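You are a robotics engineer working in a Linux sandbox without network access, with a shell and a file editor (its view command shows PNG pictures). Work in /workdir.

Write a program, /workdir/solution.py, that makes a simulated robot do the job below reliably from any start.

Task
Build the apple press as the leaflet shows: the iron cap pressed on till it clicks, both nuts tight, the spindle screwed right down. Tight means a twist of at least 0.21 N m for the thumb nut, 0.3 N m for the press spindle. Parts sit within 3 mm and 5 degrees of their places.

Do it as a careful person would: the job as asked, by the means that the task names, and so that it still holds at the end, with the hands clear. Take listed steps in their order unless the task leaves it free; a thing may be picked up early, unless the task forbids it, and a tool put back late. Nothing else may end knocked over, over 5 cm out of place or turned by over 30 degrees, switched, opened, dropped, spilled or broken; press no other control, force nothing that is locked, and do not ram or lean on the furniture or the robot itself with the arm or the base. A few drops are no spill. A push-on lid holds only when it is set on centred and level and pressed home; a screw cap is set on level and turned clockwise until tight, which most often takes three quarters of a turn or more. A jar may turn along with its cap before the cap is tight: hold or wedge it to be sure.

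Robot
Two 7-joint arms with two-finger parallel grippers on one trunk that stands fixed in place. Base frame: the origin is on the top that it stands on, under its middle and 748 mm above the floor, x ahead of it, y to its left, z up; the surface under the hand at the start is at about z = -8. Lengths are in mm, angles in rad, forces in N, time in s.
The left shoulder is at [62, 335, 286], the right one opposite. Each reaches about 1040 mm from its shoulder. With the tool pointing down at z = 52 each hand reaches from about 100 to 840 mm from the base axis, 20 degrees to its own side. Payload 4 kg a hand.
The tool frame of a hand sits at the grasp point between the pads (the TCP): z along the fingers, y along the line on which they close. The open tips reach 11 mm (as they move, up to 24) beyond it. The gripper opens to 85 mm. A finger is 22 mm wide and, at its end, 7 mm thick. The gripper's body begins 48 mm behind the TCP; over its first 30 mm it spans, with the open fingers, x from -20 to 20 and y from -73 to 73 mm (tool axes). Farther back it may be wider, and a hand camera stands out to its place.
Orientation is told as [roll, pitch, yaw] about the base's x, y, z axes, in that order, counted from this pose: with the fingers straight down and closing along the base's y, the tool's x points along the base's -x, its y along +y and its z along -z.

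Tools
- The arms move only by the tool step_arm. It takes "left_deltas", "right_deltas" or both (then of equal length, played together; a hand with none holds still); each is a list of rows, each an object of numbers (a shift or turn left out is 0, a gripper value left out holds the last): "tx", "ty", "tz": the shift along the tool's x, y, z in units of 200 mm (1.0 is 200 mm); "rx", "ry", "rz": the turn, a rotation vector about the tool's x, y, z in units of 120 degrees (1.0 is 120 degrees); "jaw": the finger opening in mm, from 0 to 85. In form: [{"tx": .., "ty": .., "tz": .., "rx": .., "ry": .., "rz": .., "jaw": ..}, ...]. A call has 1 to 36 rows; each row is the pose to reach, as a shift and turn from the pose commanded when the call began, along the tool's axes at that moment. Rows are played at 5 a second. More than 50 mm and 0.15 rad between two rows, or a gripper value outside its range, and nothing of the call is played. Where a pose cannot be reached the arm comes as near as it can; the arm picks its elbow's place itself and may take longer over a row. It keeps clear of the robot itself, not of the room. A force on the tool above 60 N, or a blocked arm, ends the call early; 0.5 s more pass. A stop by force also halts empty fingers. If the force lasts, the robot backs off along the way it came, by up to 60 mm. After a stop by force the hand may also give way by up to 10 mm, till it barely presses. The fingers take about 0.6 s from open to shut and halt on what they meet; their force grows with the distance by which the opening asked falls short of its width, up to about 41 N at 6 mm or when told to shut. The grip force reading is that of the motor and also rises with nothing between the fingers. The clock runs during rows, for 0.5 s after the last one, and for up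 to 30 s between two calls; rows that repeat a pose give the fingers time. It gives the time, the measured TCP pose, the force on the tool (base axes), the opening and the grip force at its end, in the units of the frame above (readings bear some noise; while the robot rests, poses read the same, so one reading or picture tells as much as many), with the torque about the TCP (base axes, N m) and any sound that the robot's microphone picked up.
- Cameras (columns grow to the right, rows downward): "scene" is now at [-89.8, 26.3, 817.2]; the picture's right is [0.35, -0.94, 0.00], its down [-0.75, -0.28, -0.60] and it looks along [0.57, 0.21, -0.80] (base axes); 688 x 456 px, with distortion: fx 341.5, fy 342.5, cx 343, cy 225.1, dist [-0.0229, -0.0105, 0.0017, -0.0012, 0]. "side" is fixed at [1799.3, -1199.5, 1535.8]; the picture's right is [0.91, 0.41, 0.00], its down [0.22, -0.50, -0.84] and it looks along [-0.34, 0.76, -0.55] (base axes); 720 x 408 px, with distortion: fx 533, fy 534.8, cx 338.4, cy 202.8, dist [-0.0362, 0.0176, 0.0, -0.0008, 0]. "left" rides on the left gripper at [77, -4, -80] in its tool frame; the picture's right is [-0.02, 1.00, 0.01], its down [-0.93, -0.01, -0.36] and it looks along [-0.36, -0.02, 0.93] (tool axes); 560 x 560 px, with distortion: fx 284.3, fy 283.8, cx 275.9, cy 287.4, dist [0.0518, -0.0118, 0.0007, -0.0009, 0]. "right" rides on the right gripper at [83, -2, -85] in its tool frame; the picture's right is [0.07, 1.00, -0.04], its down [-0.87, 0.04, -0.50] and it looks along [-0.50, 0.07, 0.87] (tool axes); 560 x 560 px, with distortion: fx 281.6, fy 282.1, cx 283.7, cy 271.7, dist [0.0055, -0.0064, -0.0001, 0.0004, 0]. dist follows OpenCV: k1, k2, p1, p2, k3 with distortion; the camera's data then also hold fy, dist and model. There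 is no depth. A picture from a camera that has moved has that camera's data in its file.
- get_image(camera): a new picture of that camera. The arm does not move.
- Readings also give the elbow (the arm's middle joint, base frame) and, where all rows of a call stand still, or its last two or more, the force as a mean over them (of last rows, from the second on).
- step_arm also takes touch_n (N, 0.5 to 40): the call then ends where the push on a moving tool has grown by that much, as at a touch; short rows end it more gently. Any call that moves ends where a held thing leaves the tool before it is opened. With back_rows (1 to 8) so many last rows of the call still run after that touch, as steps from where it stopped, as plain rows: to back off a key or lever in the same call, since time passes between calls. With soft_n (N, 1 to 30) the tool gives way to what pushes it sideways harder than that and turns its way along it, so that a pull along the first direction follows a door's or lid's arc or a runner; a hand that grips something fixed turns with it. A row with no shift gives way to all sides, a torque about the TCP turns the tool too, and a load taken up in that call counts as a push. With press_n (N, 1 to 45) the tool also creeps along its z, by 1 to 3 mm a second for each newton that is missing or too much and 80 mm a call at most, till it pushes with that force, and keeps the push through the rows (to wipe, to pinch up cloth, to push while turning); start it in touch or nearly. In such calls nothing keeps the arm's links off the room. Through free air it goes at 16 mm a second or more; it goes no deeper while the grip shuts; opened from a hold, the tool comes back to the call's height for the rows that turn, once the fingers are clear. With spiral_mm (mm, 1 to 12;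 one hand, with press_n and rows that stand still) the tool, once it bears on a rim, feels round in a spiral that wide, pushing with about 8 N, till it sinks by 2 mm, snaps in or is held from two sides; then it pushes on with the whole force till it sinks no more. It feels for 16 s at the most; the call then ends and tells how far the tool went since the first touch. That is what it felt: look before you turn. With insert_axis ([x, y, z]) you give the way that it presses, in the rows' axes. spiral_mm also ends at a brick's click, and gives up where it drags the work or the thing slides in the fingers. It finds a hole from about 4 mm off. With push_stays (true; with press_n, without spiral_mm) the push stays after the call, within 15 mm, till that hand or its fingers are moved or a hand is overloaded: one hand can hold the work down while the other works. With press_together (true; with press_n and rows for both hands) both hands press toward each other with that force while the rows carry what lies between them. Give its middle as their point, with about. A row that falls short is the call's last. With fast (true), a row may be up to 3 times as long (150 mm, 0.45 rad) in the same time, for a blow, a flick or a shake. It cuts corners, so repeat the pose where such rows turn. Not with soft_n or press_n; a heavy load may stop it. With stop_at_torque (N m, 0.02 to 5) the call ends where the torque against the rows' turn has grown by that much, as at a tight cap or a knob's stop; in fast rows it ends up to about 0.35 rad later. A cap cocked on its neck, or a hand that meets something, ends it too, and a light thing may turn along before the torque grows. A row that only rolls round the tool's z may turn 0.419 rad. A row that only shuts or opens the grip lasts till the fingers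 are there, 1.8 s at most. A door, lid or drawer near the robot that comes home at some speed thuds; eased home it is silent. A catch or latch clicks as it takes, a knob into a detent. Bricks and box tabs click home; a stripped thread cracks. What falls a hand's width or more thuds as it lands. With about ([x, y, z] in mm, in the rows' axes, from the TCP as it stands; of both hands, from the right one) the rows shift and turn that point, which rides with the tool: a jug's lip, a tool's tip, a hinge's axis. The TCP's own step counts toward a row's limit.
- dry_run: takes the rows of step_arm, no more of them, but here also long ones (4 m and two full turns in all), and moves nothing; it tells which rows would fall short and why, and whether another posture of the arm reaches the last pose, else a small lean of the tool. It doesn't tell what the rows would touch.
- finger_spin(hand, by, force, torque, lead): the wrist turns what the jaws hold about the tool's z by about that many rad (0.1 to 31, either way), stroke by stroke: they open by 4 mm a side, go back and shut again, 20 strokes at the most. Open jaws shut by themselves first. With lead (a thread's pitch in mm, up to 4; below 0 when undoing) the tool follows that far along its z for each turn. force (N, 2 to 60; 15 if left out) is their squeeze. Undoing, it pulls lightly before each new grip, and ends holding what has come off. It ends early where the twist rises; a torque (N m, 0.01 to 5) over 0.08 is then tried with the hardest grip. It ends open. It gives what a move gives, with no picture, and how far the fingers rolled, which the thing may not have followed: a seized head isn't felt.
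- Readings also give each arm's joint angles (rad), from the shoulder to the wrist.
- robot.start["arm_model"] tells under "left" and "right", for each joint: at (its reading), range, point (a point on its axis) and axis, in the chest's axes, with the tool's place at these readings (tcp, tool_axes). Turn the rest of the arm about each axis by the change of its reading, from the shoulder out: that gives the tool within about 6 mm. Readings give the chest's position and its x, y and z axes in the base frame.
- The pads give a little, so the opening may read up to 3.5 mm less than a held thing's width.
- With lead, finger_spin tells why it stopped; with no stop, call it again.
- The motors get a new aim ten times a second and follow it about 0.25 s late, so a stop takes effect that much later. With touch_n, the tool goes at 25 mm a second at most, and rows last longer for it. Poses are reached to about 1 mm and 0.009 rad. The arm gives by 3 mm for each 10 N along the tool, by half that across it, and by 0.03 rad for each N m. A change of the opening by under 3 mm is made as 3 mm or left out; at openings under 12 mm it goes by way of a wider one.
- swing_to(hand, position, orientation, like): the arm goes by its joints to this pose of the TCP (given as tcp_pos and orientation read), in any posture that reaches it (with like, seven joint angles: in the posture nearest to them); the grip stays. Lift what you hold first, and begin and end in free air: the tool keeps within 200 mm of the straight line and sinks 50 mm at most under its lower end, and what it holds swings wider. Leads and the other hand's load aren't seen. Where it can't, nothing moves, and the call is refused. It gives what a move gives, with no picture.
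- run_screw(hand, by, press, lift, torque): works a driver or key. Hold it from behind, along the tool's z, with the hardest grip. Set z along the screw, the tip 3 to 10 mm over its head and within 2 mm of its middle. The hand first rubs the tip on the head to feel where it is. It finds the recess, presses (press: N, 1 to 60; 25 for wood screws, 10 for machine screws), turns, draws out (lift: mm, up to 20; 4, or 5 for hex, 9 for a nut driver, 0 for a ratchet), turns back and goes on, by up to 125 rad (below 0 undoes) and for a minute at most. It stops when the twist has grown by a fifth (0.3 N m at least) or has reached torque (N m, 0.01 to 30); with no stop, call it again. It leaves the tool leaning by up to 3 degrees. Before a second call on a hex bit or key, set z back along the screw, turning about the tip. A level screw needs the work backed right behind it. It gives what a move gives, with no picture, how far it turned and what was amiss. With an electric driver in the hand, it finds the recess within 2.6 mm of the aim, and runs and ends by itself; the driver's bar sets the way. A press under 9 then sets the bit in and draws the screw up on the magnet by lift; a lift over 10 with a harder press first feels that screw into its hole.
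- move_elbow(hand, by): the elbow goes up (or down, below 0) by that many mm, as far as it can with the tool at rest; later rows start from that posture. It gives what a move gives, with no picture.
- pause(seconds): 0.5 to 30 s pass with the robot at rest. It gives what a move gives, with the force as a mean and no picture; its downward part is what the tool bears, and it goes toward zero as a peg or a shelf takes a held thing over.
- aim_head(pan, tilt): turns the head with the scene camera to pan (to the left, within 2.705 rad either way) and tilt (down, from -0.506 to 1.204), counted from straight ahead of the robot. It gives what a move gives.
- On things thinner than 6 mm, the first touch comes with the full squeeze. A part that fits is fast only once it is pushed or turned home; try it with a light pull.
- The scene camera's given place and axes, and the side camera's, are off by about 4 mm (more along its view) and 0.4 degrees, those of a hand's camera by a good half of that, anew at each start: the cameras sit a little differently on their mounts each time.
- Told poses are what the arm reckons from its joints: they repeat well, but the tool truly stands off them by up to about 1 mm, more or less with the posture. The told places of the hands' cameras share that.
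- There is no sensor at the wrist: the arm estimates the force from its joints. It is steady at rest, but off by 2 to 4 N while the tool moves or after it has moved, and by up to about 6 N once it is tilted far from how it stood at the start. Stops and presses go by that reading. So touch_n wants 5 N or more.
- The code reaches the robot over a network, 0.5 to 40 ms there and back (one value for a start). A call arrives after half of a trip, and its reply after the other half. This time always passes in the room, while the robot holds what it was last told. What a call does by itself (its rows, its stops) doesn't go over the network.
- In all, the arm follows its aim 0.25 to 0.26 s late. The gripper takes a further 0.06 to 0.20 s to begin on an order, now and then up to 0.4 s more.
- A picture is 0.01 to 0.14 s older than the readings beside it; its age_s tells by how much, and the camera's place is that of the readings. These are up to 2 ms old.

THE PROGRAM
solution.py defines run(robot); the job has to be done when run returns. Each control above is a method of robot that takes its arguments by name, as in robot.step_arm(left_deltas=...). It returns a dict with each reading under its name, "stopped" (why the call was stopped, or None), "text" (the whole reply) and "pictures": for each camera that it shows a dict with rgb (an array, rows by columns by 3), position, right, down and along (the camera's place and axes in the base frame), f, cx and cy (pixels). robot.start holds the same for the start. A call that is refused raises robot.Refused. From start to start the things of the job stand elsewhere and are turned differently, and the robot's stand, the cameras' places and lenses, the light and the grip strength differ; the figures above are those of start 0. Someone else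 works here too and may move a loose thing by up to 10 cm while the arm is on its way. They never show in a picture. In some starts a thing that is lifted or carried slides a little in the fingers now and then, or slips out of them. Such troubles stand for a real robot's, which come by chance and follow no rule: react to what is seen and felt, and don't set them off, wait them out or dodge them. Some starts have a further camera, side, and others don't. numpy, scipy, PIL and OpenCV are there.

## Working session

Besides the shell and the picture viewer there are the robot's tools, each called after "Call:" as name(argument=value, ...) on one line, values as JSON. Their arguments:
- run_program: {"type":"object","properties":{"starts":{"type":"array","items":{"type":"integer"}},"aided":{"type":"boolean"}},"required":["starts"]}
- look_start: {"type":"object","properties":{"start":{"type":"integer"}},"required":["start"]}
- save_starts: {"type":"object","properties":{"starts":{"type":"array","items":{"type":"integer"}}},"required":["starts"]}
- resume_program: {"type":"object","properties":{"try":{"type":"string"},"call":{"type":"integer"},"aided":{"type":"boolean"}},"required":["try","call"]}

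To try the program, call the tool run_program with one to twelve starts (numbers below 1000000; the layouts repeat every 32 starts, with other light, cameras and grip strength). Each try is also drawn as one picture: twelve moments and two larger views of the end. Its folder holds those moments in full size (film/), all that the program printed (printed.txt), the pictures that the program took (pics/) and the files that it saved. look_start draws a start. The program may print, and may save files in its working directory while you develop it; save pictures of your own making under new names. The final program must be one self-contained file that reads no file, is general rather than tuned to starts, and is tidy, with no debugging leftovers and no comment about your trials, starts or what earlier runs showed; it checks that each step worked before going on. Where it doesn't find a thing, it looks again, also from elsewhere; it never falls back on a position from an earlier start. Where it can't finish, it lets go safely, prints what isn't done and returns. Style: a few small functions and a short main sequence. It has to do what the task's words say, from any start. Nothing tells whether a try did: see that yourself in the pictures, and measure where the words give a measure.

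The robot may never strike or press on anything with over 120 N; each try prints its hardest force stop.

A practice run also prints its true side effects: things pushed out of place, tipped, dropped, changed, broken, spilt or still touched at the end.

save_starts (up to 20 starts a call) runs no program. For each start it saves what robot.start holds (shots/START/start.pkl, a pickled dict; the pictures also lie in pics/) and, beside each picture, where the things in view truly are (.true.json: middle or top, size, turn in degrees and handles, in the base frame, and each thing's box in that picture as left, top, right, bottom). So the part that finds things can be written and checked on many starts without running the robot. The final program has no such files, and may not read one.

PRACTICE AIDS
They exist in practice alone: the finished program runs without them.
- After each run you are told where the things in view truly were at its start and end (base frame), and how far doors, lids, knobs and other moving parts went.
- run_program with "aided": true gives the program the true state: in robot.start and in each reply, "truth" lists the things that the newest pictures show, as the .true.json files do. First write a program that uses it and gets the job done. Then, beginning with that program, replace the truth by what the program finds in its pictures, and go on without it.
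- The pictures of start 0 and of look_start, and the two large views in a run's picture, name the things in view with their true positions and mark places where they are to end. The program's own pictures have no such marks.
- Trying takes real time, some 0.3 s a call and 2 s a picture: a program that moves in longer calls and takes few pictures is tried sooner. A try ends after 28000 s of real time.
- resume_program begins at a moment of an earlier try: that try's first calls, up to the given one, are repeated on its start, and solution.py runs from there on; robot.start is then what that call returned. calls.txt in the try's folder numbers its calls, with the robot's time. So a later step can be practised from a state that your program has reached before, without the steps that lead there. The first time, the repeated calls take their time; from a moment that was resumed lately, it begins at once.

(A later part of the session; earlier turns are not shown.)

```bash
cd /workdir && cat src/c_vision.py src/d_arm.py
```

```text
# ---------------------------------------------------------------- fitting models to pictures

class View:
    """An undistorted picture with its camera's pose and the hand that blocks a part of it."""

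    def __init__(self, picture, mount_error=np.eye(4), hand=None):
        self.focal = np.array([picture["f"], picture.get("fy", picture["f"])])
        self.centre = np.array([picture["cx"], picture["cy"]])
        self.size = np.array(picture["rgb"].shape[1::-1])
        lens = np.r_[np.c_[np.diag(self.focal), self.centre], [Z]]
        maps = cv2.initUndistortRectifyMap(lens, np.array(picture.get("dist", [0.0] * 5)), None, lens,
                                           tuple(self.size), cv2.CV_32FC1)
        image = cv2.remap(picture["rgb"].astype(np.float32), *maps, cv2.INTER_CUBIC, borderMode=cv2.BORDER_REPLICATE)
        self.image = cv2.GaussianBlur(image, (0, 0), 0.7)
        self.pose = frame(picture["position"], picture["along"], picture["right"]) @ mount_error
        self.hand = hand and Shape(hand.poses[:12], hand.half[:12] + 1.5, hand.bore[:12], hand.edges)

    @property
    def eye(self):
        return self.pose[:3, 3]

    def pixels(self, points):
        p = (points - self.eye) @ self.pose[:3, :3]
        return self.centre + self.focal * p[..., :2] / np.maximum(p[..., 2:], 1e-3)

    def shows(self, points, *blockers):
        pixels = self.pixels(points)
        shown = ((pixels > 10) & (pixels < self.size - 11)).all(1)
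        for shape in (self.hand, *blockers):
            if shape is not None and shown.any():
                shown[shown] = ~shape.hides(points[shown], self.eye)
        return shown

    def edges_of(self, shape, blockers=None):
        edges = shape.outline(self.eye)
        return edges[self.shows(edges[:, :3], shape, blockers)]


def sample(image, pixels, how=cv2.INTER_LINEAR):
    return cv2.remap(image, pixels.astype(np.float32), None, how, borderMode=cv2.BORDER_REPLICATE)


def grain(image, blur):
    """Per pixel, the direction of the edges nearby as a complex number of twice their angle, 0 to 1 long."""
    gx, gy = (cv2.Scharr(image, -1, *order, scale=1 / 32) for order in ((1, 0), (0, 1)))
    xx, yy, xy = ((a * b).sum(2) for a, b in ((gx, gx), (gy, gy), (gx, gy)))
    field = np.dstack([yy - xx, -2 * xy]) / (xx + yy + 30)[..., None]
    return cv2.GaussianBlur(field, (0, 0), blur)


def edge_matches(view, edges, reach):
    """For each edge point: the pixels that it moves across its edge per mm, and the picture's edges there."""
    points = edges[:, :3]
    pixels = view.pixels(points)
    along = unit(view.pixels(points + edges[:, 3:] * 0.1) - pixels)
    across = along[:, ::-1] * (1, -1)
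    slopes = np.stack([((view.pixels(points + axis * 0.1) - pixels) * across).sum(1) * 10 for axis in (X, Y, Z)], 1)
    steps = np.arange(-reach - 1, reach + 1.1, 0.5)
    probes = pixels[:, None] + across[:, None] * steps[:, None]
    left, middle, right = (sample(view.image, probes + along[:, None] * k, cv2.INTER_CUBIC) for k in (-1, 0, 1))
    profile = (left + middle + right) / 3
    rise, skew = norm(profile[:, 2:] - profile[:, :-2], axis=2), norm(right - left, axis=2)[:, 2:-2] / 2
    before, peak, after = rise[:, :-2], rise[:, 1:-1], rise[:, 2:]
    offsets = steps[2:-2] + (0.25 * (after - before) / np.maximum(2 * peak - before - after, 1e-6)).clip(-1, 1)
    strength = ((peak > before) & (peak >= after)) * peak ** 2 / (peak ** 2 + 8 * skew ** 2 + 30)
    return slopes, offsets, strength


def best_step(slopes, offsets, strength, so_far, reach):
    """The change of the unknowns, in units of their spread, that lays the model's edges on the picture's."""
    step = np.zeros(slopes.shape[1])
    for blur in np.geomspace(reach / 2, reach / 4, 8):
        weight = strength * np.exp(-0.5 * ((offsets - (slopes @ step)[:, None]) / blur) ** 2)
        weight /= (weight.sum(1, keepdims=True) + 0.3) * 4 * blur ** 2
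        step = np.linalg.solve(slopes.T @ (slopes * weight.sum(1)[:, None]) + np.eye(len(step)),
                               slopes.T @ (weight * offsets).sum(1) - so_far)
    return step


def twist_slopes(slopes, points, pivot):
    """The slopes for a shift along and a turn about the pivot's axes."""
    return np.hstack([slopes @ pivot[:3, :3], np.cross(points - pivot[:3, 3], slopes) @ pivot[:3, :3]])


def about(pivot, step):
    return pivot @ nudged(np.eye(4), step) @ inv(pivot)


def fit(shape, pose, views, spread, blockers=None, pivot=None, reaches=(5, 3, 2)):
    """The pose near this one that suits the views best; spread tells how far it may be off at the pivot."""
    pivot = shift(*pose[:3, 3]) if pivot is None else pivot
    spread, so_far = np.asarray(spread, float), np.zeros(6)
    for reach in reaches:
        placed, rows = shape.at(about(pivot, so_far * spread) @ pose), []
        for view in views:
            edges = view.edges_of(placed, blockers)
            if len(edges):
                slopes, offsets, strength = edge_matches(view, edges, reach)
                rows.append((twist_slopes(slopes, edges[:, :3], pivot) * spread, offsets, strength))
        if rows:
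            so_far += best_step(*map(np.vstack, zip(*rows)), so_far, reach)
    return about(pivot, so_far * spread) @ pose


def support(shape, views, blockers=None):
    """The share of the shape's visible edge points that the views bear out, and their number."""
    found = [np.zeros(0)]
    for view in views:
        edges = view.edges_of(shape, blockers)
        if len(edges):
            slopes, offsets, strength = edge_matches(view, edges, 3)
            slack = np.hypot(0.7, 0.5 * norm(slopes, axis=1))[:, None]
            found.append((strength * np.exp(-0.5 * (offsets / slack) ** 2)).max(1))
    found = np.concatenate(found)
    return found.sum() / (len(found) + 5), len(found)


def calibrate(pose, size, views, doubt, reaches=(8, 6, 4, 3, 2, 2)):
    """Fits the press's pose and size with the error of the camera's mount; doubt is in mm, across and upward."""
    across, upward = doubt
    spread = np.r_[across, across, upward, 0, 0, across / 200, across / 400, 2, 2, 4, 0.005, 0.005, 0.005]
    so_far, error = np.zeros(13), np.eye(4)
    for reach in reaches:
        rows = []
        for view in views:
            edges = view.edges_of(PRESS.at(pose, size))
            slopes, offsets, strength = edge_matches(view, edges, reach)
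            points = edges[:, :3]
            slopes = np.c_[twist_slopes(slopes, points, shift(*pose[:3, 3])),
                           (slopes * (points - pose[:3, 3])).sum(1), -twist_slopes(slopes, points, view.pose)]
            rows.append((slopes * spread, offsets, strength))
        step = best_step(*map(np.vstack, zip(*rows)), so_far, reach)
        so_far += step
        step *= spread
        pose, size, change = nudged(pose, step), size * (1 + step[6]), nudged(np.eye(4), step[7:])
        error = error @ change
        for view in views:
            view.pose = view.pose @ change
    return pose, size, error


def plane_grid(area, half, cell):
    xs, ys = (np.arange(-h, h + 0.1, cell) for h in half)
    return carry(area, np.dstack([*np.meshgrid(xs, ys), np.zeros((len(ys), len(xs)))]))


def grain_on(grid, views):
    """The edge directions that the views agree on in the plane of the grid."""
    total, count = 0, 0
    for view in views:
        coarse = grid[::4, ::4]
        shown = view.shows(coarse.reshape(-1, 3)).reshape(coarse.shape[:2]).astype(np.float32)
        shown = cv2.resize(shown, grid.shape[1::-1])[..., None]
        total = total + grain(sample(view.image, view.pixels(grid)), 0.8) * shown
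        count = count + shown
    return total / (count + 0.7)


def candidates(shape, views, area, half, headings, most, cell=1.5):
    """The scores and poses in the area where the shape's outline from above shows best in the views."""
    above = 1e5 * Z + (3, 2, 0)
    edges = shape.outline(above)
    edges = edges[~shape.hides(edges[:, :3], above) & (np.abs(edges[:, 5]) < 0.5)]
    covered = (norm(edges[:, None, :2] - edges[:, :2], axis=2) < 1) & (edges[:, None, 2] < edges[:, 2] - 1)
    edges = edges[~covered.any(1)]
    levels = np.round((edges[:, 2] - edges[:, 2].max()) / 10)
    grid = plane_grid(area, half, cell)
    fields = {level: grain_on(grid + Z * edges[levels == level, 2].mean(), views) for level in np.unique(levels)}
    radius = int(norm(edges[:, :2], axis=1).max() / cell) + 2
    scores = np.zeros((len(headings), *grid.shape[:2]), np.float32)
    for score, heading in zip(scores, headings):
        for level, field in fields.items():
            turned = carry_edges(turn(Z * heading), edges[levels == level])
            columns, rows = (np.round(turned[:, :2] / cell).astype(int) + radius).T
            angles = 2 * np.arctan2(turned[:, 4], turned[:, 3])
            for channel, weights in enumerate((np.cos(angles), np.sin(angles))):
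                kernel = np.zeros((2 * radius + 1,) * 2, np.float32)
                np.add.at(kernel, (rows, columns), weights / len(edges))
                score += cv2.filter2D(field[..., channel], -1, kernel, borderType=cv2.BORDER_CONSTANT)
    best = scores.max(0)
    peaks = np.argwhere(best == cv2.dilate(best, np.ones((7, 7), np.uint8)))
    peaks = peaks[np.argsort(-best[tuple(peaks.T)])[:most]]
    return [(best[r, c], frame(grid[r, c], Z, area[:3, 0]) @ turn(Z * headings[scores[:, r, c].argmax()]))
            for r, c in peaks]


def greenest_spot(views):
    """Where the views show the most of the press's dark green over the table."""
    grid = plane_grid(shift(500, 0, 40), (400, 650), 5)
    total = 0
    for view in views:
        shown = view.shows(grid.reshape(-1, 3)).reshape(grid.shape[:2])
        red, green, blue = np.log(sample(view.image, view.pixels(grid)).clip(0) + 8).transpose(2, 0, 1)
        total = total + np.minimum(green - red + 0.05, blue - red + 0.2).clip(0, 0.3) * (green > blue) * shown
    total = cv2.blur(total, (25, 25))
    return grid[np.unravel_index(total.argmax(), total.shape)]


# ---------------------------------------------------------------- arms

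UPPER_ARM, FOREARM, HAND = 421.0, 314.4, 309.6


class Arm:
    """One arm.  A stance is its wrist's radius, bearing and height, the tool's axis and the wrist's roll."""

    def __init__(self, robot, side):
        self.robot, self.side = robot, side
        joints = robot.start["arm_model"][side]["point"]
        self.shoulder = np.r_[joints[0][:2], joints[1][2]] + robot.start["chest position"]
        self.mount_error, self.heard_click = np.eye(4), False
        self.note(robot.start)
        self.jaw = min(self.opening, 85)
        self.mount = inv(self.pose) @ View(robot.start["pictures"][side]).pose

    def note(self, reply):
        read = {name: np.array(reply[f"{self.side}_{name}"])
                for name in ("tcp_pos", "orientation", "force", "torque", "opening", "elbow")}
        self.pose = shift(*read["tcp_pos"])
        self.pose[:3, :3] = Rotation.from_euler("xyz", read["orientation"]).as_matrix() * (-1, 1, -1)
        self.force, self.torque, self.elbow = read["force"], read["torque"], read["elbow"]
        self.opening, self.reply = float(read["opening"]), reply
        self.heard_click |= bool(re.search("heard.*(snap|click)", reply["text"]))
        return reply

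    def is_at(self, pose):
        off = between(self.pose, pose)
        return norm(off[:3]) < 3.5 and norm(off[3:]) < 0.02

    def rows(self, poses):
        steps = (between(np.eye(4), inv(self.pose) @ pose) / np.repeat([200, 120 * DEG], 3) for pose in poses)
        return [dict(zip(("tx", "ty", "tz", "rx", "ry", "rz"), step.tolist()), jaw=float(self.jaw)) for step in steps]

    def play(self, poses, **options):
        for first in range(0, len(poses), 36):
            batch = poses[first:first + 36]
            self.note(self.robot.step_arm(**{f"{self.side}_deltas": self.rows(batch)}, **options))
            if self.reply["stopped"] or not self.is_at(batch[-1]):
                break
        return self.reply

    def slide(self, goal, pace=20.0, **options):
        """Moves straight to the goal, by pace mm a row."""
        step = between(self.pose, goal)
        count = int(max(norm(step[:3]), 330 * norm(step[3:])) / pace) + 1
        return self.play([nudged(self.pose, step * (k + 1) / count) for k in range(count)], **options)

    def lift(self, height, pace=20.0, **options):
        return self.slide(shift(z=height) @ self.pose, pace, **options)

    def creep(self, hold, place, heights):
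        """Brings what it holds down toward the place in steps, each of which makes up for what it was off by."""
        self.slide(shift(z=heights[0]) @ place @ inv(hold))
        for height in heights[1:]:
            off = between(self.pose @ hold, shift(z=height) @ place)
            self.slide(nudged(self.pose @ hold, off * (0.7, 0.7, 1, 0, 0, 0.7)) @ inv(hold))

    def set_jaw(self, opening):
        self.jaw = np.clip(opening, 0, 85)
        self.play([self.pose])

    def press(self, force, rows=4, **options):
        """Bears straight down with this force."""
        return self.play([self.pose] * rows, press_n=force, **options)

    def view(self):
        picture = self.robot.get_image(camera=self.side)["pictures"][self.side]
        return View(picture, self.mount_error, hand_shape(self.opening).at(self.pose))

    def elbow_for(self, wrist):
        span = norm(wrist - self.shoulder)
        ahead = unit(wrist - self.shoulder)
        along = (UPPER_ARM ** 2 - FOREARM ** 2 + span ** 2) / (2 * span)
        return self.shoulder + ahead * along + unit(Z - ahead * ahead[2]) * np.sqrt(max(UPPER_ARM ** 2 - along ** 2, 0))

    def unrolled(self, wrist, axis):
        """The tool's pose with the last joint in the middle of its range."""
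        return frame(wrist + HAND * axis, axis, wrist - self.elbow_for(wrist))

    def stance(self, pose):
        axis = pose[:3, 2]
        wrist = pose[:3, 3] - HAND * axis
        x, y = (wrist - self.shoulder)[:2]
        rolled = pose[:3, 0] @ self.unrolled(wrist, axis)[:3, :3]
        bearing = np.arctan2(y, x)
        return np.r_[np.hypot(x, y), bearing, wrist[2], axis @ turn(Z * bearing)[:3, :3],
                     np.arctan2(rolled[1], rolled[0])]

    def pose_at(self, stance):
        swung = turn(Z * stance[1])[:3, :3]
        wrist = self.shoulder * (1, 1, 0) + swung[:, 0] * stance[0] + Z * stance[2]
        return self.unrolled(wrist, swung @ unit(stance[3:6])) @ turn(Z * stance[6])

    def leeway(self, stance):
        """About how many mm the stance is from the end of the arm's reach; below 0 beyond it."""
        wrist = self.shoulder * (1, 1, 0) + (stance[0], 0, stance[2])
        span, forearm, axis = norm(wrist - self.shoulder), unit(wrist - self.elbow_for(wrist)), unit(stance[3:6])
        bend, hinge = np.arccos(np.clip(forearm @ axis, -1, 1)), unit(np.cross(forearm, axis))
        return min(728 - span, span - 265, stance[0] - 190,
                   200 * min(2.0 - bend, bend - 0.3, hinge[1] + 0.3, 2.9 - abs(stance[6])))

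    def reaches(self, pose):
        return self.leeway(self.stance(pose)) > 0

    def clearance(self, pose, body, room):
        """How near the body at this pose, or the arm behind it, comes to the room."""
        wrist = carry(pose, -HAND * Z)
        elbow = self.elbow_for(wrist)
        links = np.vstack([np.linspace(self.shoulder, elbow, 16)[4:], np.linspace(elbow, wrist, 10)])
        return min(gap(body.at(pose), room), room.distance(links).min() - 45)

    def raised(self, stance, height):
        """The stance with the TCP at least this high, drawn in or out as far as the reach asks."""
        stance = stance + np.eye(7)[2] * max(0, height - self.pose_at(stance)[2, 3])
        while self.leeway(stance) < 0 and abs(stance[0] - 380) > 10:
            stance[0] += 10 * np.sign(380 - stance[0])
        return stance

    def leg(self, a, b, pace):
        """Stances from a to b, in steps that move no point of the hand by much more than pace."""
        turned = abs(b[1] - a[1]) + abs(b[6] - a[6]) + 2 * norm(b[3:6] - a[3:6])
        length = norm((b - a)[:3] * (1, max(a[0], b[0]), 1)) + 130 * turned
        return np.linspace(a, b, int(length / pace) + 2)

    def leg_is_free(self, a, b, body, room, need):
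        stances, k = self.leg(a, b, 4), 0
        while k < len(stances):
            clear = self.clearance(self.pose_at(stances[k]), body, room)
            if clear < need or self.leeway(stances[k]) < min(self.leeway(a), self.leeway(b), 0) - 4:
                return False
            k += max(2, int((clear - need / 2) / 4))
        return True

    def route(self, goal, body, room):
        """The corners of a free way up, across and down to the goal."""
        ends = self.stance(self.pose), self.stance(goal)
        needs = [min(14, 0.6 * clear, clear - 1) for clear in (self.clearance(p, body, room) for p in (self.pose, goal))]
        lowest = min(self.pose[2, 3], goal[2, 3])
        for across, height in itertools.product((18, 6), np.arange(lowest, max(lowest + 1, 470), 25)):
            up, down = (self.raised(end, height) for end in ends)
            legs = (up, down, across), (ends[0], up, needs[0]), (down, ends[1], needs[1])
            if all(self.leg_is_free(a, b, body, room, need) for a, b, need in legs):
                return [ends[0], up, down, ends[1]]
        raise Failed("no free way for the arm")

    def follow(self, corners):
        """Goes through the corners with the elbow kept on top, and tells whether it got to the last."""
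        poses = [self.pose]
        for a, b in zip(corners, corners[1:]):
            if not np.allclose(a, b) or b is corners[-1]:
                fine = [self.pose_at(stance) for stance in self.leg(a, b, 2)]
                for pose in fine:
                    step, left = between(poses[-1], pose), norm(pose[:3, 3] - fine[-1][:3, 3])
                    if norm(step[:3]) > min(44, 12 + left) or norm(step[3:]) > 0.113:
                        poses.append(pose)
                poses.append(fine[-1])
        tilted = np.cumsum(norm(np.diff(np.array(poses)[:, :3, 2], axis=0), axis=1)) // 0.35
        for stretch in np.split(np.array(poses[1:]), np.flatnonzero(np.diff(tilted)) + 1):
            if self.play(stretch)["stopped"]:
                raise Failed(self.reply["stopped"])
            if not self.is_at(stretch[-1]):
                return False
            self.raise_elbow()
        return True

    def raise_elbow(self):
        sag = self.elbow_for(carry(self.pose, -HAND * Z))[2] - self.elbow[2]
        if sag > 15:
            self.note(self.robot.move_elbow(hand=self.side, by=float(sag)))
            sag2 = self.elbow_for(carry(self.pose, -HAND * Z))[2] - self.elbow[2]
            if sag > 50 or sag2 > 15: log("elbow", round(sag), round(sag2), *extra(self.reply))

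    def straighten(self):
        """Goes up into a posture with the elbow on top and the wrist in the middle of its range."""
        if self.pose[2, 3] < 370:
            self.lift(370 - self.pose[2, 3], 40)
        bearing = self.stance(self.pose)[1]
        pose = self.pose_at(np.r_[400, bearing, 700, -Z, 0])
        angles = Rotation.from_matrix(pose[:3, :3] * (-1, 1, -1)).as_euler("xyz")
        like = [float(-np.sign(self.shoulder[1]) * bearing), 0.3, 0, 1.3, 0, 1.5, 0]
        self.note(self.robot.swing_to(hand=self.side, position=pose[:3, 3].tolist(), orientation=angles.tolist(),
                                      like=like))
```

```bash
cd /workdir && cat src/e1_bench.py src/e2_search.py
```

```text
# ---------------------------------------------------------------- the bench

class Part:
    def __init__(self, kind, pose, size):
        self.kind, self.pose, self.shape = kind, pose, SHAPES[kind].at(np.eye(4), size)
        self.centre = self.shape.edges[:, :3].mean(0)
        self.built_in = False

    def middle(self, pose=None):
        return carry(self.pose if pose is None else pose, self.centre)


class Bench:
    """What is known of the press and its parts, and the arms that work among them, one at a time."""

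    def __init__(self, robot):
        self.robot = robot
        self.arms = [Arm(robot, side) for side in ("left", "right")]
        self.press, self.board, self.size = None, None, 1.0
        self.parts, self.refuted = [], []
        self.held, self.hold, self.grip = None, None, None

    def spot(self, x=0.0, y=0.0, z=0.0):
        """The pose of a place given in the press's frame at size 1."""
        return self.press @ shift(*np.multiply((x, y, z), self.size))

    def on_board(self, x=0.0, y=0.0, z=0.0):
        return self.board @ shift(*np.multiply((x, y, z), self.size))

    def assembly(self):
        """The press as far as it is built."""
        return join(PRESS.at(self.press, self.size), *(p.shape.at(p.pose) for p in self.parts if p.built_in))

    def move_press(self, pose):
        """Notes that the press, which stands loose, is now at this place on the board."""
        change = frame(np.r_[pose[:2, 3], self.press[2, 3]], Z, pose[:3, 0]) @ inv(self.press)
        self.press = change @ self.press
        for part in self.parts:
            if part.built_in:
                part.pose = change @ part.pose

    def things(self, without=None):
        return join(PRESS.at(self.press, self.size), FIXTURES.at(self.board, self.size),
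                    *(p.shape.at(p.pose) for p in self.parts if p not in (without, self.held)))

    def has_room(self, part, pose, margin):
        """Whether the part at this pose keeps this far from the press and from the other parts."""
        others = join(PRESS.at(self.press, self.size), *(p.shape.at(p.pose) for p in self.parts if p is not part))
        shape = part.shape.at(pose)
        return gap(shape, others, abs(margin) + 1) > margin and np.median(others.distance(core(shape))) > 1

    def ground(self):
        return join(BOARD, TABLE).at(self.board, self.size)

    def surroundings(self):
        """The arms' feet, and the space behind the board, where the leaflet leans."""
        feet = [tube(55, 0, 270).at(shift(*arm.shoulder[:2])) for arm in self.arms]
        slope = box((100, 1000, 290), (-50, -380, 145)).at(shift(-180) @ turn(Y * -25 * DEG))
        return join(*feet, join(slope, box((150, 1000, 262), (-375, -380, 131))).at(self.board))

    def room(self):
        if self.press is None:
            return box((3000, 3000, 420))
        return join(self.surroundings(), self.ground(), self.things())

    def body(self, arm):
        hand = hand_shape(max(arm.opening, arm.jaw))
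        return join(hand, self.held.shape.at(self.hold)) if self.held and arm is self.arm else hand

    def travel(self, goal, arm=None):
        arm = arm or self.arm
        for prepare in (arm.raise_elbow, arm.raise_elbow, arm.straighten):
            prepare()
            if arm.follow(arm.route(goal, self.body(arm), self.room())):
                return
            say(arm, "travel off", goal)
        raise Failed("the arm did not get there")

    def park(self, arm):
        self.travel(arm.pose_at(np.r_[370, np.sign(arm.shoulder[1]) * 1.15, 650, -Z, arm.stance(arm.pose)[6]]), arm)

    def use(self, arm):
        if arm is not self.arm:
            self.park(self.arm)
            self.arm = arm

    def viewpoint(self, arm, target, eye):
        """A free pose in reach from which the arm's camera sees the target, and how far it is from the eye."""
        body, room, roll = self.body(arm), self.room(), arm.stance(arm.pose)[6]
        easy = arm.shoulder + unit((eye - arm.shoulder) * (1, 1, 0)) * 420 + 120 * Z
        for share in np.arange(0, 1.01, 0.1):
            place, options = eye + (easy - eye) * share, []
            for spin, nod in itertools.product(np.arange(0, 2 * PI, PI / 8), (0, -0.3)):
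                pose = frame(place, target - place, Y) @ turn(Z * spin) @ turn(X * nod) @ inv(arm.mount)
                stance = arm.stance(pose)
                if arm.leeway(stance) > 0:
                    options.append((np.arccos(-pose[2, 2]) + 0.1 * abs(stance[6] - roll) - nod, pose))
            for _, pose in sorted(options, key=lambda option: option[0]):
                if arm.clearance(pose, body, room) > 20:
                    return pose, norm(place - eye)
        return None, np.inf

    def look(self, target, eye, any_arm=False):
        options = [(*self.viewpoint(arm, target, eye), arm) for arm in (self.arms if any_arm else [self.arm])]
        pose, _, arm = min(options, key=lambda option: option[1] + 120 * (option[2] is not self.arm))
        if pose is None:
            raise Failed("no place to look from")
        self.use(arm)
        arm.jaw = 85
        self.travel(pose)
        return arm.view()

    def circle_press(self):
        sights = [((20, 110, 30), (-90, 90, 300)), ((20, -110, 30), (-90, -90, 320)), ((30, 0, 30), (20, -60, 380)),
                  ((40, -100, 30), (150, -90, 300)), ((40, 100, 30), (150, 90, 260))]
        return [self.look(self.spot(*target)[:3, 3], self.spot(*eye)[:3, 3]) for target, eye in sights]

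    def look_round(self, aside=(0, 0, 0)):
        sights = [((-30, 300), (-80, 260, 330)), ((40, 380), (60, 420, 300)), ((100, 240), (140, 240, 300))]
        return [self.look(self.on_board(x, side * y)[:3, 3], self.on_board(u, side * v, w)[:3, 3] + aside, any_arm=True)
                for side in (-1, 1) for (x, y), (u, v, w) in sights[::-side]]

    def touch(self, point, force=6):
        """Sets the shut fingers down on a point between the posts, and returns the height at which they bear."""
        arm, tips = self.arm, shift(z=tip_reach(0))
        goal = max((frame(point, -Z, side * self.press[:3, 0]) @ inv(tips) for side in (1, -1)),
                   key=lambda pose: arm.leeway(arm.stance(pose)))
        arm.jaw = 0
        self.travel(shift(z=15) @ goal)
        arm.slide(shift(z=-12) @ goal, 3, touch_n=6)
        arm.press(force, 6)
        return (arm.pose @ tips)[2, 3]




# ---------------------------------------------------------------- finding the loose parts

def resting(shape, rotvec):
    """The pose of the shape when it is turned so and lies on the plane z = 0 with its middle over the origin."""
    points = carry(turn(rotvec), shape.edges[:, :3])
    return shift(*-(points.min(0) + points.max(0))[:2] / 2, -points[:, 2].min()) @ turn(rotvec)


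def core(shape):
    """Points inside the shape's first solid."""
    a = np.linspace(0, 2 * PI, 16, endpoint=False)
    half = (shape.half[0] + max(shape.bore[0], 0) * (X + Y)) / 2
    return carry(shape.poses[0], np.c_[np.cos(a), np.sin(a), np.cos(3 * a + 0.5)] * half)


def tints(view, points):
    """Brightness, red over green and green over blue at the points, as logarithms; nan where they don't show."""
    red, green, blue = np.log(sample(view.image, view.pixels(points)[None])[0].clip(0) + 40).T
    return np.where(view.shows(points)[:, None], np.c_[(red + green + blue) / 3, red - green, green - blue], np.nan)


class Search:
    """A search for parts in a set of views."""

    def __init__(self, bench, views):
        self.bench, self.views = bench, views
        board = plane_grid(bench.on_board(34), (150, 370), 20).reshape(-1, 3)
        self.board = np.nanmedian(np.vstack([tints(view, board) for view in views]), 0)

    def likeness(self, part, poses):
        """For each pose, how well the colour there suits the part, from 0 to 1."""
        points = np.vstack([carry(pose, core(part.shape)) for pose in poses])
        seen = np.hstack([tints(view, points).reshape(len(poses), -1, 3) for view in self.views])
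        off = np.ma.median(np.ma.masked_invalid(seen), 1).filled(99) - self.board - TINTS[part.kind]
        slack = np.abs(TINTS[part.kind]) * (0, 0.3, 0.4) + (0.6, 0.22, 0.28)
        return 1 / (1 + norm(off / slack, axis=1) ** 3)

    def settled(self, shape, spot):
        """The spot, tilted and lowered as the board's edge under the shape asks."""
        points = shape.at(spot).edges[:, :3]
        points[:, 2] = self.bench.press[2, 3] - 1
        off_board = BOARD.at(self.bench.board, self.bench.size).distance(points) > 0
        terms = np.c_[points[:, :2] - spot[:2, 3], np.ones(len(points))]
        x, y, z = np.linalg.lstsq(terms, -BOARD_THICKNESS * off_board, rcond=None)[0]
        return nudged(spot, np.r_[0, 0, z + self.bench.press[2, 3] - spot[2, 3], y, -x, 0])

    def refined(self, part, pose, things):
        middle = (pose @ part.shape.poses[0])[:3, 3]
        views = sorted((v for v in self.views if v.shows(middle[None])[0]), key=lambda v: norm(v.eye - middle))[:6]
        pose = fit(part.shape, pose, views, (3, 3, 3, 0.1, 0.1, 0.1), things, shift(*middle), (7, 4, 2))
        doubts = sum(kind == part.kind and norm(place - part.middle(pose)) < 5 for kind, place in self.bench.refuted)
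        return support(part.shape.at(pose), views, things)[0] * self.likeness(part, [pose])[0] * 0.7 ** doubts, pose

    def guesses(self, part, rotvec, drop, most):
        bench, rest = self.bench, resting(part.shape, rotvec)
        shape = part.shape.at(rest)
        sweep = 2 * PI if any(rotvec) else PI if part.kind in OBLONG else 0.01
        headings = np.arange(0, sweep, 3 / norm(shape.edges[:, :2], axis=1).max())
        scores, spots = zip(*candidates(shape, self.views, bench.on_board(34, 0, -drop), (290, 560), headings, 300))
        order = np.argsort(-np.multiply(scores, self.likeness(part, [spot @ rest for spot in spots])))
        clear = bench.surroundings().distance([spot[:3, 3] + 25 * Z for spot in spots]) > 10
        poses = (self.settled(shape, spots[k]) @ rest for k in order if clear[k])
        return list(itertools.islice((pose for pose in poses if bench.has_room(part, pose, -4)), most))

    def add(self, kind, count, rests):
        """Adds up to so many parts of this kind, resting in one of these ways, to the bench."""
        bench, probe = self.bench, Part(kind, np.eye(4), self.bench.size)
        things, found = bench.things(), []
        for rotvec, drop in itertools.product(rests, (0, 10)):
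            found += [self.refined(probe, pose, things) for pose in self.guesses(probe, rotvec, drop, 2 * count + 3)]
        found = sorted(found, key=lambda f: -f[0])[:3 * count + 1]
        found += [self.refined(probe, pose, things) for _, pose in found]
        for a in np.arange(12) * 2.4:
            pose = max(found, key=lambda f: f[0])[1]
            lean = about(shift(*(pose @ probe.shape.poses[0])[:3, 3]), np.r_[0, 0, 0, np.cos(a), np.sin(a), 0] / 9)
            found.append(self.refined(probe, lean @ pose, things))
        self.found = found
        for score, pose in sorted(found, key=lambda f: -f[0]):
            if count and score > 0.3 and bench.has_room(probe, pose, -2):
                bench.parts.append(Part(kind, pose, bench.size))
                count -= 1
                if kind != "stave" or score < 0.5 or not count: log("found", kind, round(score, 2), vec(pose).round())
```

```bash
cd /workdir && cat src/e3_survey.py src/f1_planning.py src/f2_handling.py
```

```text
# ---------------------------------------------------------------- taking stock

def spot_press(bench):
    """Finds the press roughly, by its colour and then from above by its shape."""
    views = [View(bench.robot.start["pictures"][name]) for name in ("scene", "left", "right")]
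    for eye in ((400, 300, 520), (450, 0, 520), None):
        spot, found = greenest_spot(views), []
        views = [bench.look(spot, spot + offset) for offset in ((60, 60, 340), (-60, 60, 340))]
        for height in (-3, 6, 15):
            for _, pose in candidates(PRESS.at(np.eye(4), 0.97), views, shift(*spot[:2], height), (200, 200),
                                      np.arange(0, 2 * PI, 3 * DEG), 1):
                trial = [copy.copy(view) for view in views]
                pose, size, _ = calibrate(pose, 0.97, trial, (20, 10), (6, 4, 3, 2))
                found.append((support(PRESS.at(pose, size), trial)[0], pose, size))
        score, pose, size = max(found, key=lambda f: f[0])
        log("press spotted", round(score, 2))
        if score > 0.45:
            return pose, size, views
        if eye:
            views = [bench.look(np.multiply(eye, (1.3, 1, 0)), np.array(eye, float))]
    raise Failed("the press's base is not to be seen")


def find_press(bench):
    """Measures the press, its height by touch, and on it how the two hand cameras sit.  Returns the views."""
    left, right = bench.arms
    right.straighten()
    bench.park(right)
    left.straighten()
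    bench.press, bench.size, views = spot_press(bench)
    bench.board = bench.press
    views += bench.circle_press()
    bench.press, bench.size, first = calibrate(bench.press, bench.size, views, (20, 10))
    floor = bench.spot(z=FLOOR)[:3, 3]
    felt = shift(z=bench.touch(floor) - floor[2]) @ bench.press
    left.lift(30)
    log("seen z", round(bench.press[2, 3], 1))
    bench.press, bench.size, second = calibrate(felt, bench.size, views, (20, 0.01))
    bench.board, left.mount_error = bench.press, first @ second
    bench.use(right)
    more = bench.circle_press()
    right.mount_error = calibrate(bench.press, bench.size, more, (0.2, 0.1))[2]
    log("press", vec(bench.press), round(bench.size, 3), vec(left.mount_error), vec(right.mount_error), support(bench.assembly(), views), support(bench.assembly(), more))
    return views + more


def follow_press(bench, views):
    """Finds the press again if it has been moved."""
    shape = bench.assembly().at(inv(bench.press))
    poses = [bench.press]
    if support(bench.assembly(), views)[0] < 0.45:
        poses += [pose for _, pose in candidates(shape, views, bench.press, (260, 260), np.arange(-90, 90, 2) * DEG, 3)]
    poses = [fit(shape, pose, views, (3, 3, 0, 0, 0, 0.03), reaches=(7, 4, 2)) for pose in poses]
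    bench.move_press(max(poses, key=lambda pose: support(shape.at(pose), views)[0]))


def take_stock(bench, views):
    """Brings the list of the loose parts into line with the views."""
    search = Search(bench, views)
    for part in [p for p in bench.parts if not p.built_in]:
        score, part.pose = search.refined(part, part.pose, bench.things(part))
        if score < 0.42:
            log("gone", part.kind, round(score, 2), part.middle())
            bench.parts.remove(part)
    for fallen, kind in itertools.product((False, True), TINTS):
        missing = COUNTS.get(kind, 1) - sum(part.kind == kind for part in bench.parts)
        if missing:
            search.add(kind, missing, RESTS[kind] if fallen or kind == "spindle" else RESTS[kind][:1])
    dump(bench, views)


def look_again(bench, attempt):
    """Surveys the board anew, each time from somewhat different places."""
    views = bench.circle_press() + bench.look_round(carry(turn(Z * 2.4 * attempt), (50, 0, 30)))
    follow_press(bench, views)
    take_stock(bench, views)


# ---------------------------------------------------------------- planning

# A part begins to engage at the height lead over its seat, and may stop as far as slack over it when it is let down.
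Seat = namedtuple("Seat", "pose lead slack twist", defaults=(2.5, 0))
Move = namedtuple("Move", "part arm grip seat")


def slant(pose):
    return np.arccos(np.clip(-pose[2, 2], -1, 1))


def hover(tool):
    """Where the hand waits before a grip and goes after it: above, or behind if it lies too flat for that."""
    return shift(z=45) @ tool if slant(tool) < 0.9 else tool @ shift(z=-45)


def swung(pose, place, angle):
    """The pose turned clockwise about the place's axis."""
    return place @ turn(Z * -angle) @ inv(place) @ pose


def can_screw(arm, tool, place):
    return (slant(tool) < 0.3 and arm.stance(tool)[6] < 0.3 and arm.reaches(frame(tool[:3, 3], -Z, tool[:3, 0]))
            and all(arm.reaches(swung(tool, place, angle)) for angle in np.linspace(0, 2.4, 5)))


def plan(bench, part, start, seats):
    """The best way to take the part from start to one of the seats in one grip, if there is any."""
    things, ground, known = join(bench.surroundings(), bench.things(part)), bench.ground(), {}
    seats = [seat._replace(pose=seat.pose @ turn(Z * heading))
             for seat in seats for heading in (FACES if part.kind in OBLONG else ROUND)]

    def trouble(arm, grip, tool):
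        leeway = min(arm.leeway(arm.stance(pose)) for pose in (tool, hover(tool), shift(z=45) @ tool))
        if leeway < 0 or gap(hand_shape(grip.width).at(tool), ground, 3) < 1.2:
            return np.inf
        clear = arm.clearance(tool, hand_shape(grip.free), things)
        return 10 / (leeway + 15) + 3 / (clear + 1.5) if clear > 0 else np.inf

    def cost(arm, grip, pose, twist=0):
        tool = pose @ grip.pose
        if slant(tool) > 1.4 or twist and not can_screw(arm, tool, pose):
            return np.inf
        key = arm, grip.width, *tool.round(2).ravel()
        if key not in known:
            known[key] = trouble(arm, grip, tool)
        return known[key]

    ups = np.array([seat.pose[2, :3] for seat in seats]).reshape(-1, 3)
    ways = [(g.cost + slant(start @ g.pose) + np.arccos((-ups @ g.pose[:3, 2]).clip(-1, 1)).min(initial=np.inf), g)
            for g in grips(part.kind, bench.size)]
    least, best = np.inf, None
    for awkward, grip in sorted(ways, key=lambda way: way[0]):
        for arm in bench.arms:
            total = awkward + 0.25 * (arm is not bench.arm)
            if total < least and total + cost(arm, grip, start) < least:
                costs = [cost(arm, grip, seat.pose, seat.twist) for seat in seats]
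                total += cost(arm, grip, start) + min(costs)
                if total < least and gap(hand_shape(grip.width + 3).at(grip.pose), part.shape, 3) > 0.5:
                    least, best = total, Move(part, arm, grip, seats[np.argmin(costs)])
    return best


def free_spots(bench, part, count):
    """Clear spots on the board with room for the part, as near as can be to where both arms reach."""
    grid = plane_grid(bench.on_board(34), (130, 350), 15).reshape(-1, 3)
    things = bench.things(part)
    room = np.min([things.distance(grid + Z * z) for z in (5, 30)], 0)
    need = min(norm(np.ptp(part.shape.edges[:, :3], axis=0)) / 2 + 12, 0.8 * room.max())
    spots = []
    for point in sorted(grid[room > need], key=lambda point: norm(point - 520 * X)):
        if all(norm(point - other) > 90 for other in spots):
            spots.append(point)
    return [shift(*point) for point in spots[:count]]


def stations(bench, part, rotvec):
    """The seats in which the part, turned so, can be put down to take it anew."""
    if part.kind in HOLDERS and not any(rotvec):
        seats = [Seat(bench.on_board(*holder.poses[0, :2, 3], 3) @ turn(Z * heading), 2 * holder.half[0, 2], 6)
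                 for holder in HOLDERS[part.kind] for heading in (ROUND[:10] if holder.bore[0] > 0 else [PI / 2])]
    else:
        headings = ROUND[::2] if any(rotvec) else ROUND[:10:2] if part.kind in OBLONG else [0]
        seats = [Seat(spot @ turn(Z * heading) @ resting(part.shape, rotvec), 0, 6)
                 for spot in free_spots(bench, part, 3) for heading in headings]
    return [seat for seat in seats if bench.has_room(part, seat.pose, 8)]


def next_move(bench, parts, seat):
    """The move that brings one of the parts to the seat or nearer to it, and whether it is the last."""
    goals, rests = [seat], RESTS[parts[0].kind][:2]
    for stops in range(len(rests) + 1):
        if stops:
            onward = (s for s in stations(bench, parts[0], rests[stops - 1]) if plan(bench, parts[0], s.pose, goals))
            goals = list(itertools.islice(onward, 10))
        for part in parts:
            move = plan(bench, part, part.pose, goals)
            if move:
                return move, stops == 0
    raise Failed(f"the {parts[0].kind} cannot be gripped where it lies")


# ---------------------------------------------------------------- picking and placing

ASIDES = (110, 60, 170), (-60, -110, 170)


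def pick(bench, move):
    part, arm, grip, _ = move
    bench.use(arm)
    arm.jaw = grip.free
    bench.travel(hover(part.pose @ grip.pose))
    views, others = [arm.view()], bench.things(part)
    lean = 0.03 if part.kind == "spindle" else 0.005
    pose = fit(part.shape, part.pose, views, (2, 2, 0.2, lean, lean, 0.05), others, shift(*part.middle()), (8, 4, 2))
    log("pregrasp", vec(inv(part.pose) @ pose), support(part.shape.at(pose), views, others))
    if support(part.shape.at(pose), views, others)[0] < 0.35:
        bench.refuted.append((part.kind, part.middle()))
        raise Failed(f"the {part.kind} is no longer where it was")
    part.pose, goal = pose, pose @ grip.pose
    arm.slide((goal + hover(goal)) / 2, 8)
    arm.slide(goal, touch_n=10)
    say(arm, "at", goal)
    if arm.pose[2, 3] > goal[2, 3] + 3:
        raise Failed(f"the fingers met something beside the {part.kind}")
    arm.set_jaw(grip.shut)
    say(arm, "shut %.1f" % grip.width, goal)
    if grip.width and abs(arm.opening - grip.width) > 3.4:
        arm.set_jaw(max(grip.free, arm.opening + 8))
        raise Failed(f"the fingers missed the {part.kind}")
    bench.held, bench.hold, bench.grip = part, inv(grip.pose), grip
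    if arm.lift(32, 5, touch_n=18)["stopped"]:
        say(arm, "lift")
        raise Failed(f"the {part.kind} did not come up")


def sight_hold(bench, views):
    """Measures how the held part sits in the fingers, in which it may have slid."""
    arm, part, things = bench.arm, bench.held, bench.things()
    pads, found = arm.pose @ shift(z=14), []
    for slid in itertools.product((0, 3, -3), [0], (0, 3, 6, -3), [0], (0, 0.06, -0.06), [0]):
        pose = about(pads, np.array(slid)) @ arm.pose @ bench.hold
        pose = fit(part.shape, pose, views, (1, 0.3, 1, 0.003, 0.02, 0.005), things, pads, (4, 2))
        found.append((support(part.shape.at(pose), views, things)[0] - 0.03 * any(slid), pose))
    score, pose = max(found, key=lambda f: f[0])
    log("hold", vec(inv(pads) @ pose @ inv(bench.hold) @ shift(z=14)), round(score, 2), round(found[0][0], 2))
    if score < 0.35:
        raise Failed(f"the {part.kind} does not show in the fingers")
    bench.hold = inv(arm.pose) @ pose


def sight_seat(bench, seat, views):
    """Where the seat is for the arm in this posture, by the press or the holders that the views show."""
    pose = seat.pose
    blockers = join(bench.held.shape.at(bench.arm.pose @ bench.hold), bench.things())
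    in_press = norm((pose - bench.press)[:2, 3]) < 100
    host = bench.assembly() if in_press else FIXTURES.at(bench.board, bench.size)
    place = fit(host.at(inv(pose)), pose, views, (0.7, 0.7, 0.4, 0, 0, 0.003), blockers, reaches=(4, 2))
    score, count = support(host.at(place @ inv(pose)), views, blockers)
    log("host", vec(inv(pose) @ place), (score, count))
    if in_press and score < 0.3 and count > 50:
        raise Failed("the press is no longer where it was")
    return place


def put(bench, seat):
    """Lowers the held part into the seat, and returns where it found the seat."""
    arm = bench.arm

    def height():
        return (arm.pose @ bench.hold)[2, 3] - place[2, 3]

    bench.travel(shift(z=seat.lead + 12) @ seat.pose @ inv(bench.hold))
    for _ in range(3):
        views = [arm.view()]
        sight_hold(bench, views)
        place = sight_seat(bench, seat, views)
        arm.creep(bench.hold, place, seat.lead + np.array([8, 5, 2]))
        arm.lift(-height() - 3, 3, touch_n=8)
        log("down", vec(inv(place) @ arm.pose @ bench.hold), arm.force)
        if arm.opening < 1 or "blocked" in (arm.reply["stopped"] or ""):
            raise Failed(f"the {bench.held.kind} was lost or the arm was blocked")
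        if height() > seat.slack and seat.lead:
            arm.press(8, spiral_mm=4, insert_axis=(-arm.pose[2, :3]).tolist())
            say(arm, "spiral")
            log("down", vec(inv(place) @ arm.pose @ bench.hold))
        if height() <= seat.slack:
            return place
        arm.lift(seat.lead + 12 - height(), 6)
    raise Failed(f"the {bench.held.kind} does not go into its place")


def release(bench):
    arm, part = bench.arm, bench.held
    part.pose, bench.held = arm.pose @ bench.hold, None
    arm.set_jaw(bench.grip.free)
    arm.slide(hover(arm.pose), 12)


def study(bench, part):
    """Looks from several sides at how a part has come to rest."""
    middle = part.middle()
    views = [bench.arm.view(), *(bench.look(middle, middle + offset) for offset in ASIDES)]
    part.pose = fit(part.shape, part.pose, views, (3, 3, 3, 0.1, 0.1, 0.1), bench.things(part), shift(*middle), (7, 4, 2))
    log("studied", vec(part.pose), support(part.shape.at(part.pose), views, bench.things(part)))


def confirm(bench, part, place):
    """Sees that the part stands in its seat; in doubt it looks from two more places."""
    views, others, middle = [bench.arm.view()], bench.things(part), part.middle(place)
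    for offset in (None, *ASIDES):
        if offset:
            views.append(bench.look(middle, middle + offset))
        pose = fit(part.shape, place, views, (0.7, 0.7, 0.7, 0.02, 0.02, 0.03), others, shift(*middle))
        log("seated", vec(inv(place) @ pose), support(part.shape.at(pose), views, others))
        if (support(part.shape.at(pose), views, others)[0] > 0.42 and norm(part.middle(pose) - middle) < 2.5
                and norm(between(place, pose)[3:]) < 4 * DEG):
            part.pose = pose
            return
    raise Failed(f"the {part.kind} does not sit in its place")


def click_on(bench, cap):
    """Presses the cap down with the finger tips, harder and harder, till it is heard to click home."""
    arm = bench.arm
    bench.touch(carry(cap.pose, 18 * Z))
    for force in (15, 25, 35, 45):
        arm.press(force)
        if arm.heard_click:
            break
    else:
        arm.lift(-2.5, 1)
    say(arm, f"click {(arm.pose[2, 3] - tip_reach(0) - bench.press[2, 3]) / bench.size:.1f}")
    arm.lift(20, 5)
    arm.jaw = 60
    arm.lift(20)
    if not arm.heard_click:
        raise Failed("the cap did not click")


# ---------------------------------------------------------------- screwing

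def twist(arm, place, angle, **options):
    """Turns the hand clockwise about the place's axis, and tells whether it was stopped."""
    angles = np.linspace(0, angle, int(abs(angle) / 0.14) + 2)[1:]
    return arm.play([swung(arm.pose, place, a) for a in angles], **options)["stopped"]


def regrip(bench, place):
    """Opens, turns back by a step that the part's shape allows, looks how far down the part is, and shuts again."""
    arm, part, grip, things = bench.arm, bench.held, bench.grip, bench.things()
    step, rise = (PI, 22) if part.kind in OBLONG else (PI / 6, 2)
    back = (arm.stance(arm.pose)[6] + 2.98) // step * step
    level = frame(np.r_[place[:2, 3], arm.pose[2, 3]], -Z, arm.pose[:3, 0])
    pose = frame(np.r_[place[:2, 3], (arm.pose @ bench.hold)[2, 3]], Z, (arm.pose @ bench.hold)[:3, 0])
    arm.set_jaw(grip.width + 11)
    arm.play([shift(z=rise) @ level @ turn(Z * -a) for a in (0, *np.linspace(0, back, int(back / 0.125) + 2))])
    views = [arm.view()]
    was = pose
    pose = fit(part.shape, pose, views, (0.2, 0.2, 1.5, 0.002, 0.002, 0.05 * (part.kind in OBLONG)), things)
    log("stands", vec(inv(place) @ pose), vec(inv(was) @ pose), support(part.shape.at(pose), views, things))
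    if support(part.shape.at(pose), views, things)[0] < 0.25:
        raise Failed(f"the {part.kind} has not taken the thread")
    level = swung(level, place, -back - between(was, pose)[5])
    level[2, 3] = pose[2, 3] + grip.pose[2, 3]
    arm.slide(level, 12)
    arm.set_jaw(0)
    bench.hold = inv(arm.pose) @ pose


def screw_down(bench, place, tight):
    """Turns the held part, by strokes and near its seat by small steps, till it takes well over the tight twist."""
    arm, pitch = bench.arm, PITCHES[bench.held.kind]
    torques, firm = [], 0
    for _ in range(24):
        while (left := 2.85 - arm.stance(arm.pose)[6]) > 0.02:
            torques.append(arm.torque[2])
            load = torques[-1] - np.median(torques)
            firm = firm + 1 + (load > tight + 0.3) if load > tight + 0.12 else 0
            if firm >= 2:
                return
            free = ((arm.pose @ bench.hold)[2, 3] - place[2, 3] - 1.2) / pitch * 2 * PI - 1
            if free > 0.5 and load < 0.25:
                twist(arm, place, min(left, free, 3.2), press_n=4, stop_at_torque=0.4)
                say(arm, f"stroke {arm.stance(arm.pose)[6]:.2f} {(arm.pose @ bench.hold)[2, 3] - place[2, 3]:.1f}")
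            else:
                step = min(left, 0.12 if load < 0.2 else 0.03)
                arm.play([shift(z=-step * pitch / (2 * PI)) @ swung(arm.pose, place, step)])
                print(f"{arm.torque[2]:.2f}", *extra(arm.reply), end=" ")
        regrip(bench, place)
    raise Failed(f"the {bench.held.kind} does not get tight")
```

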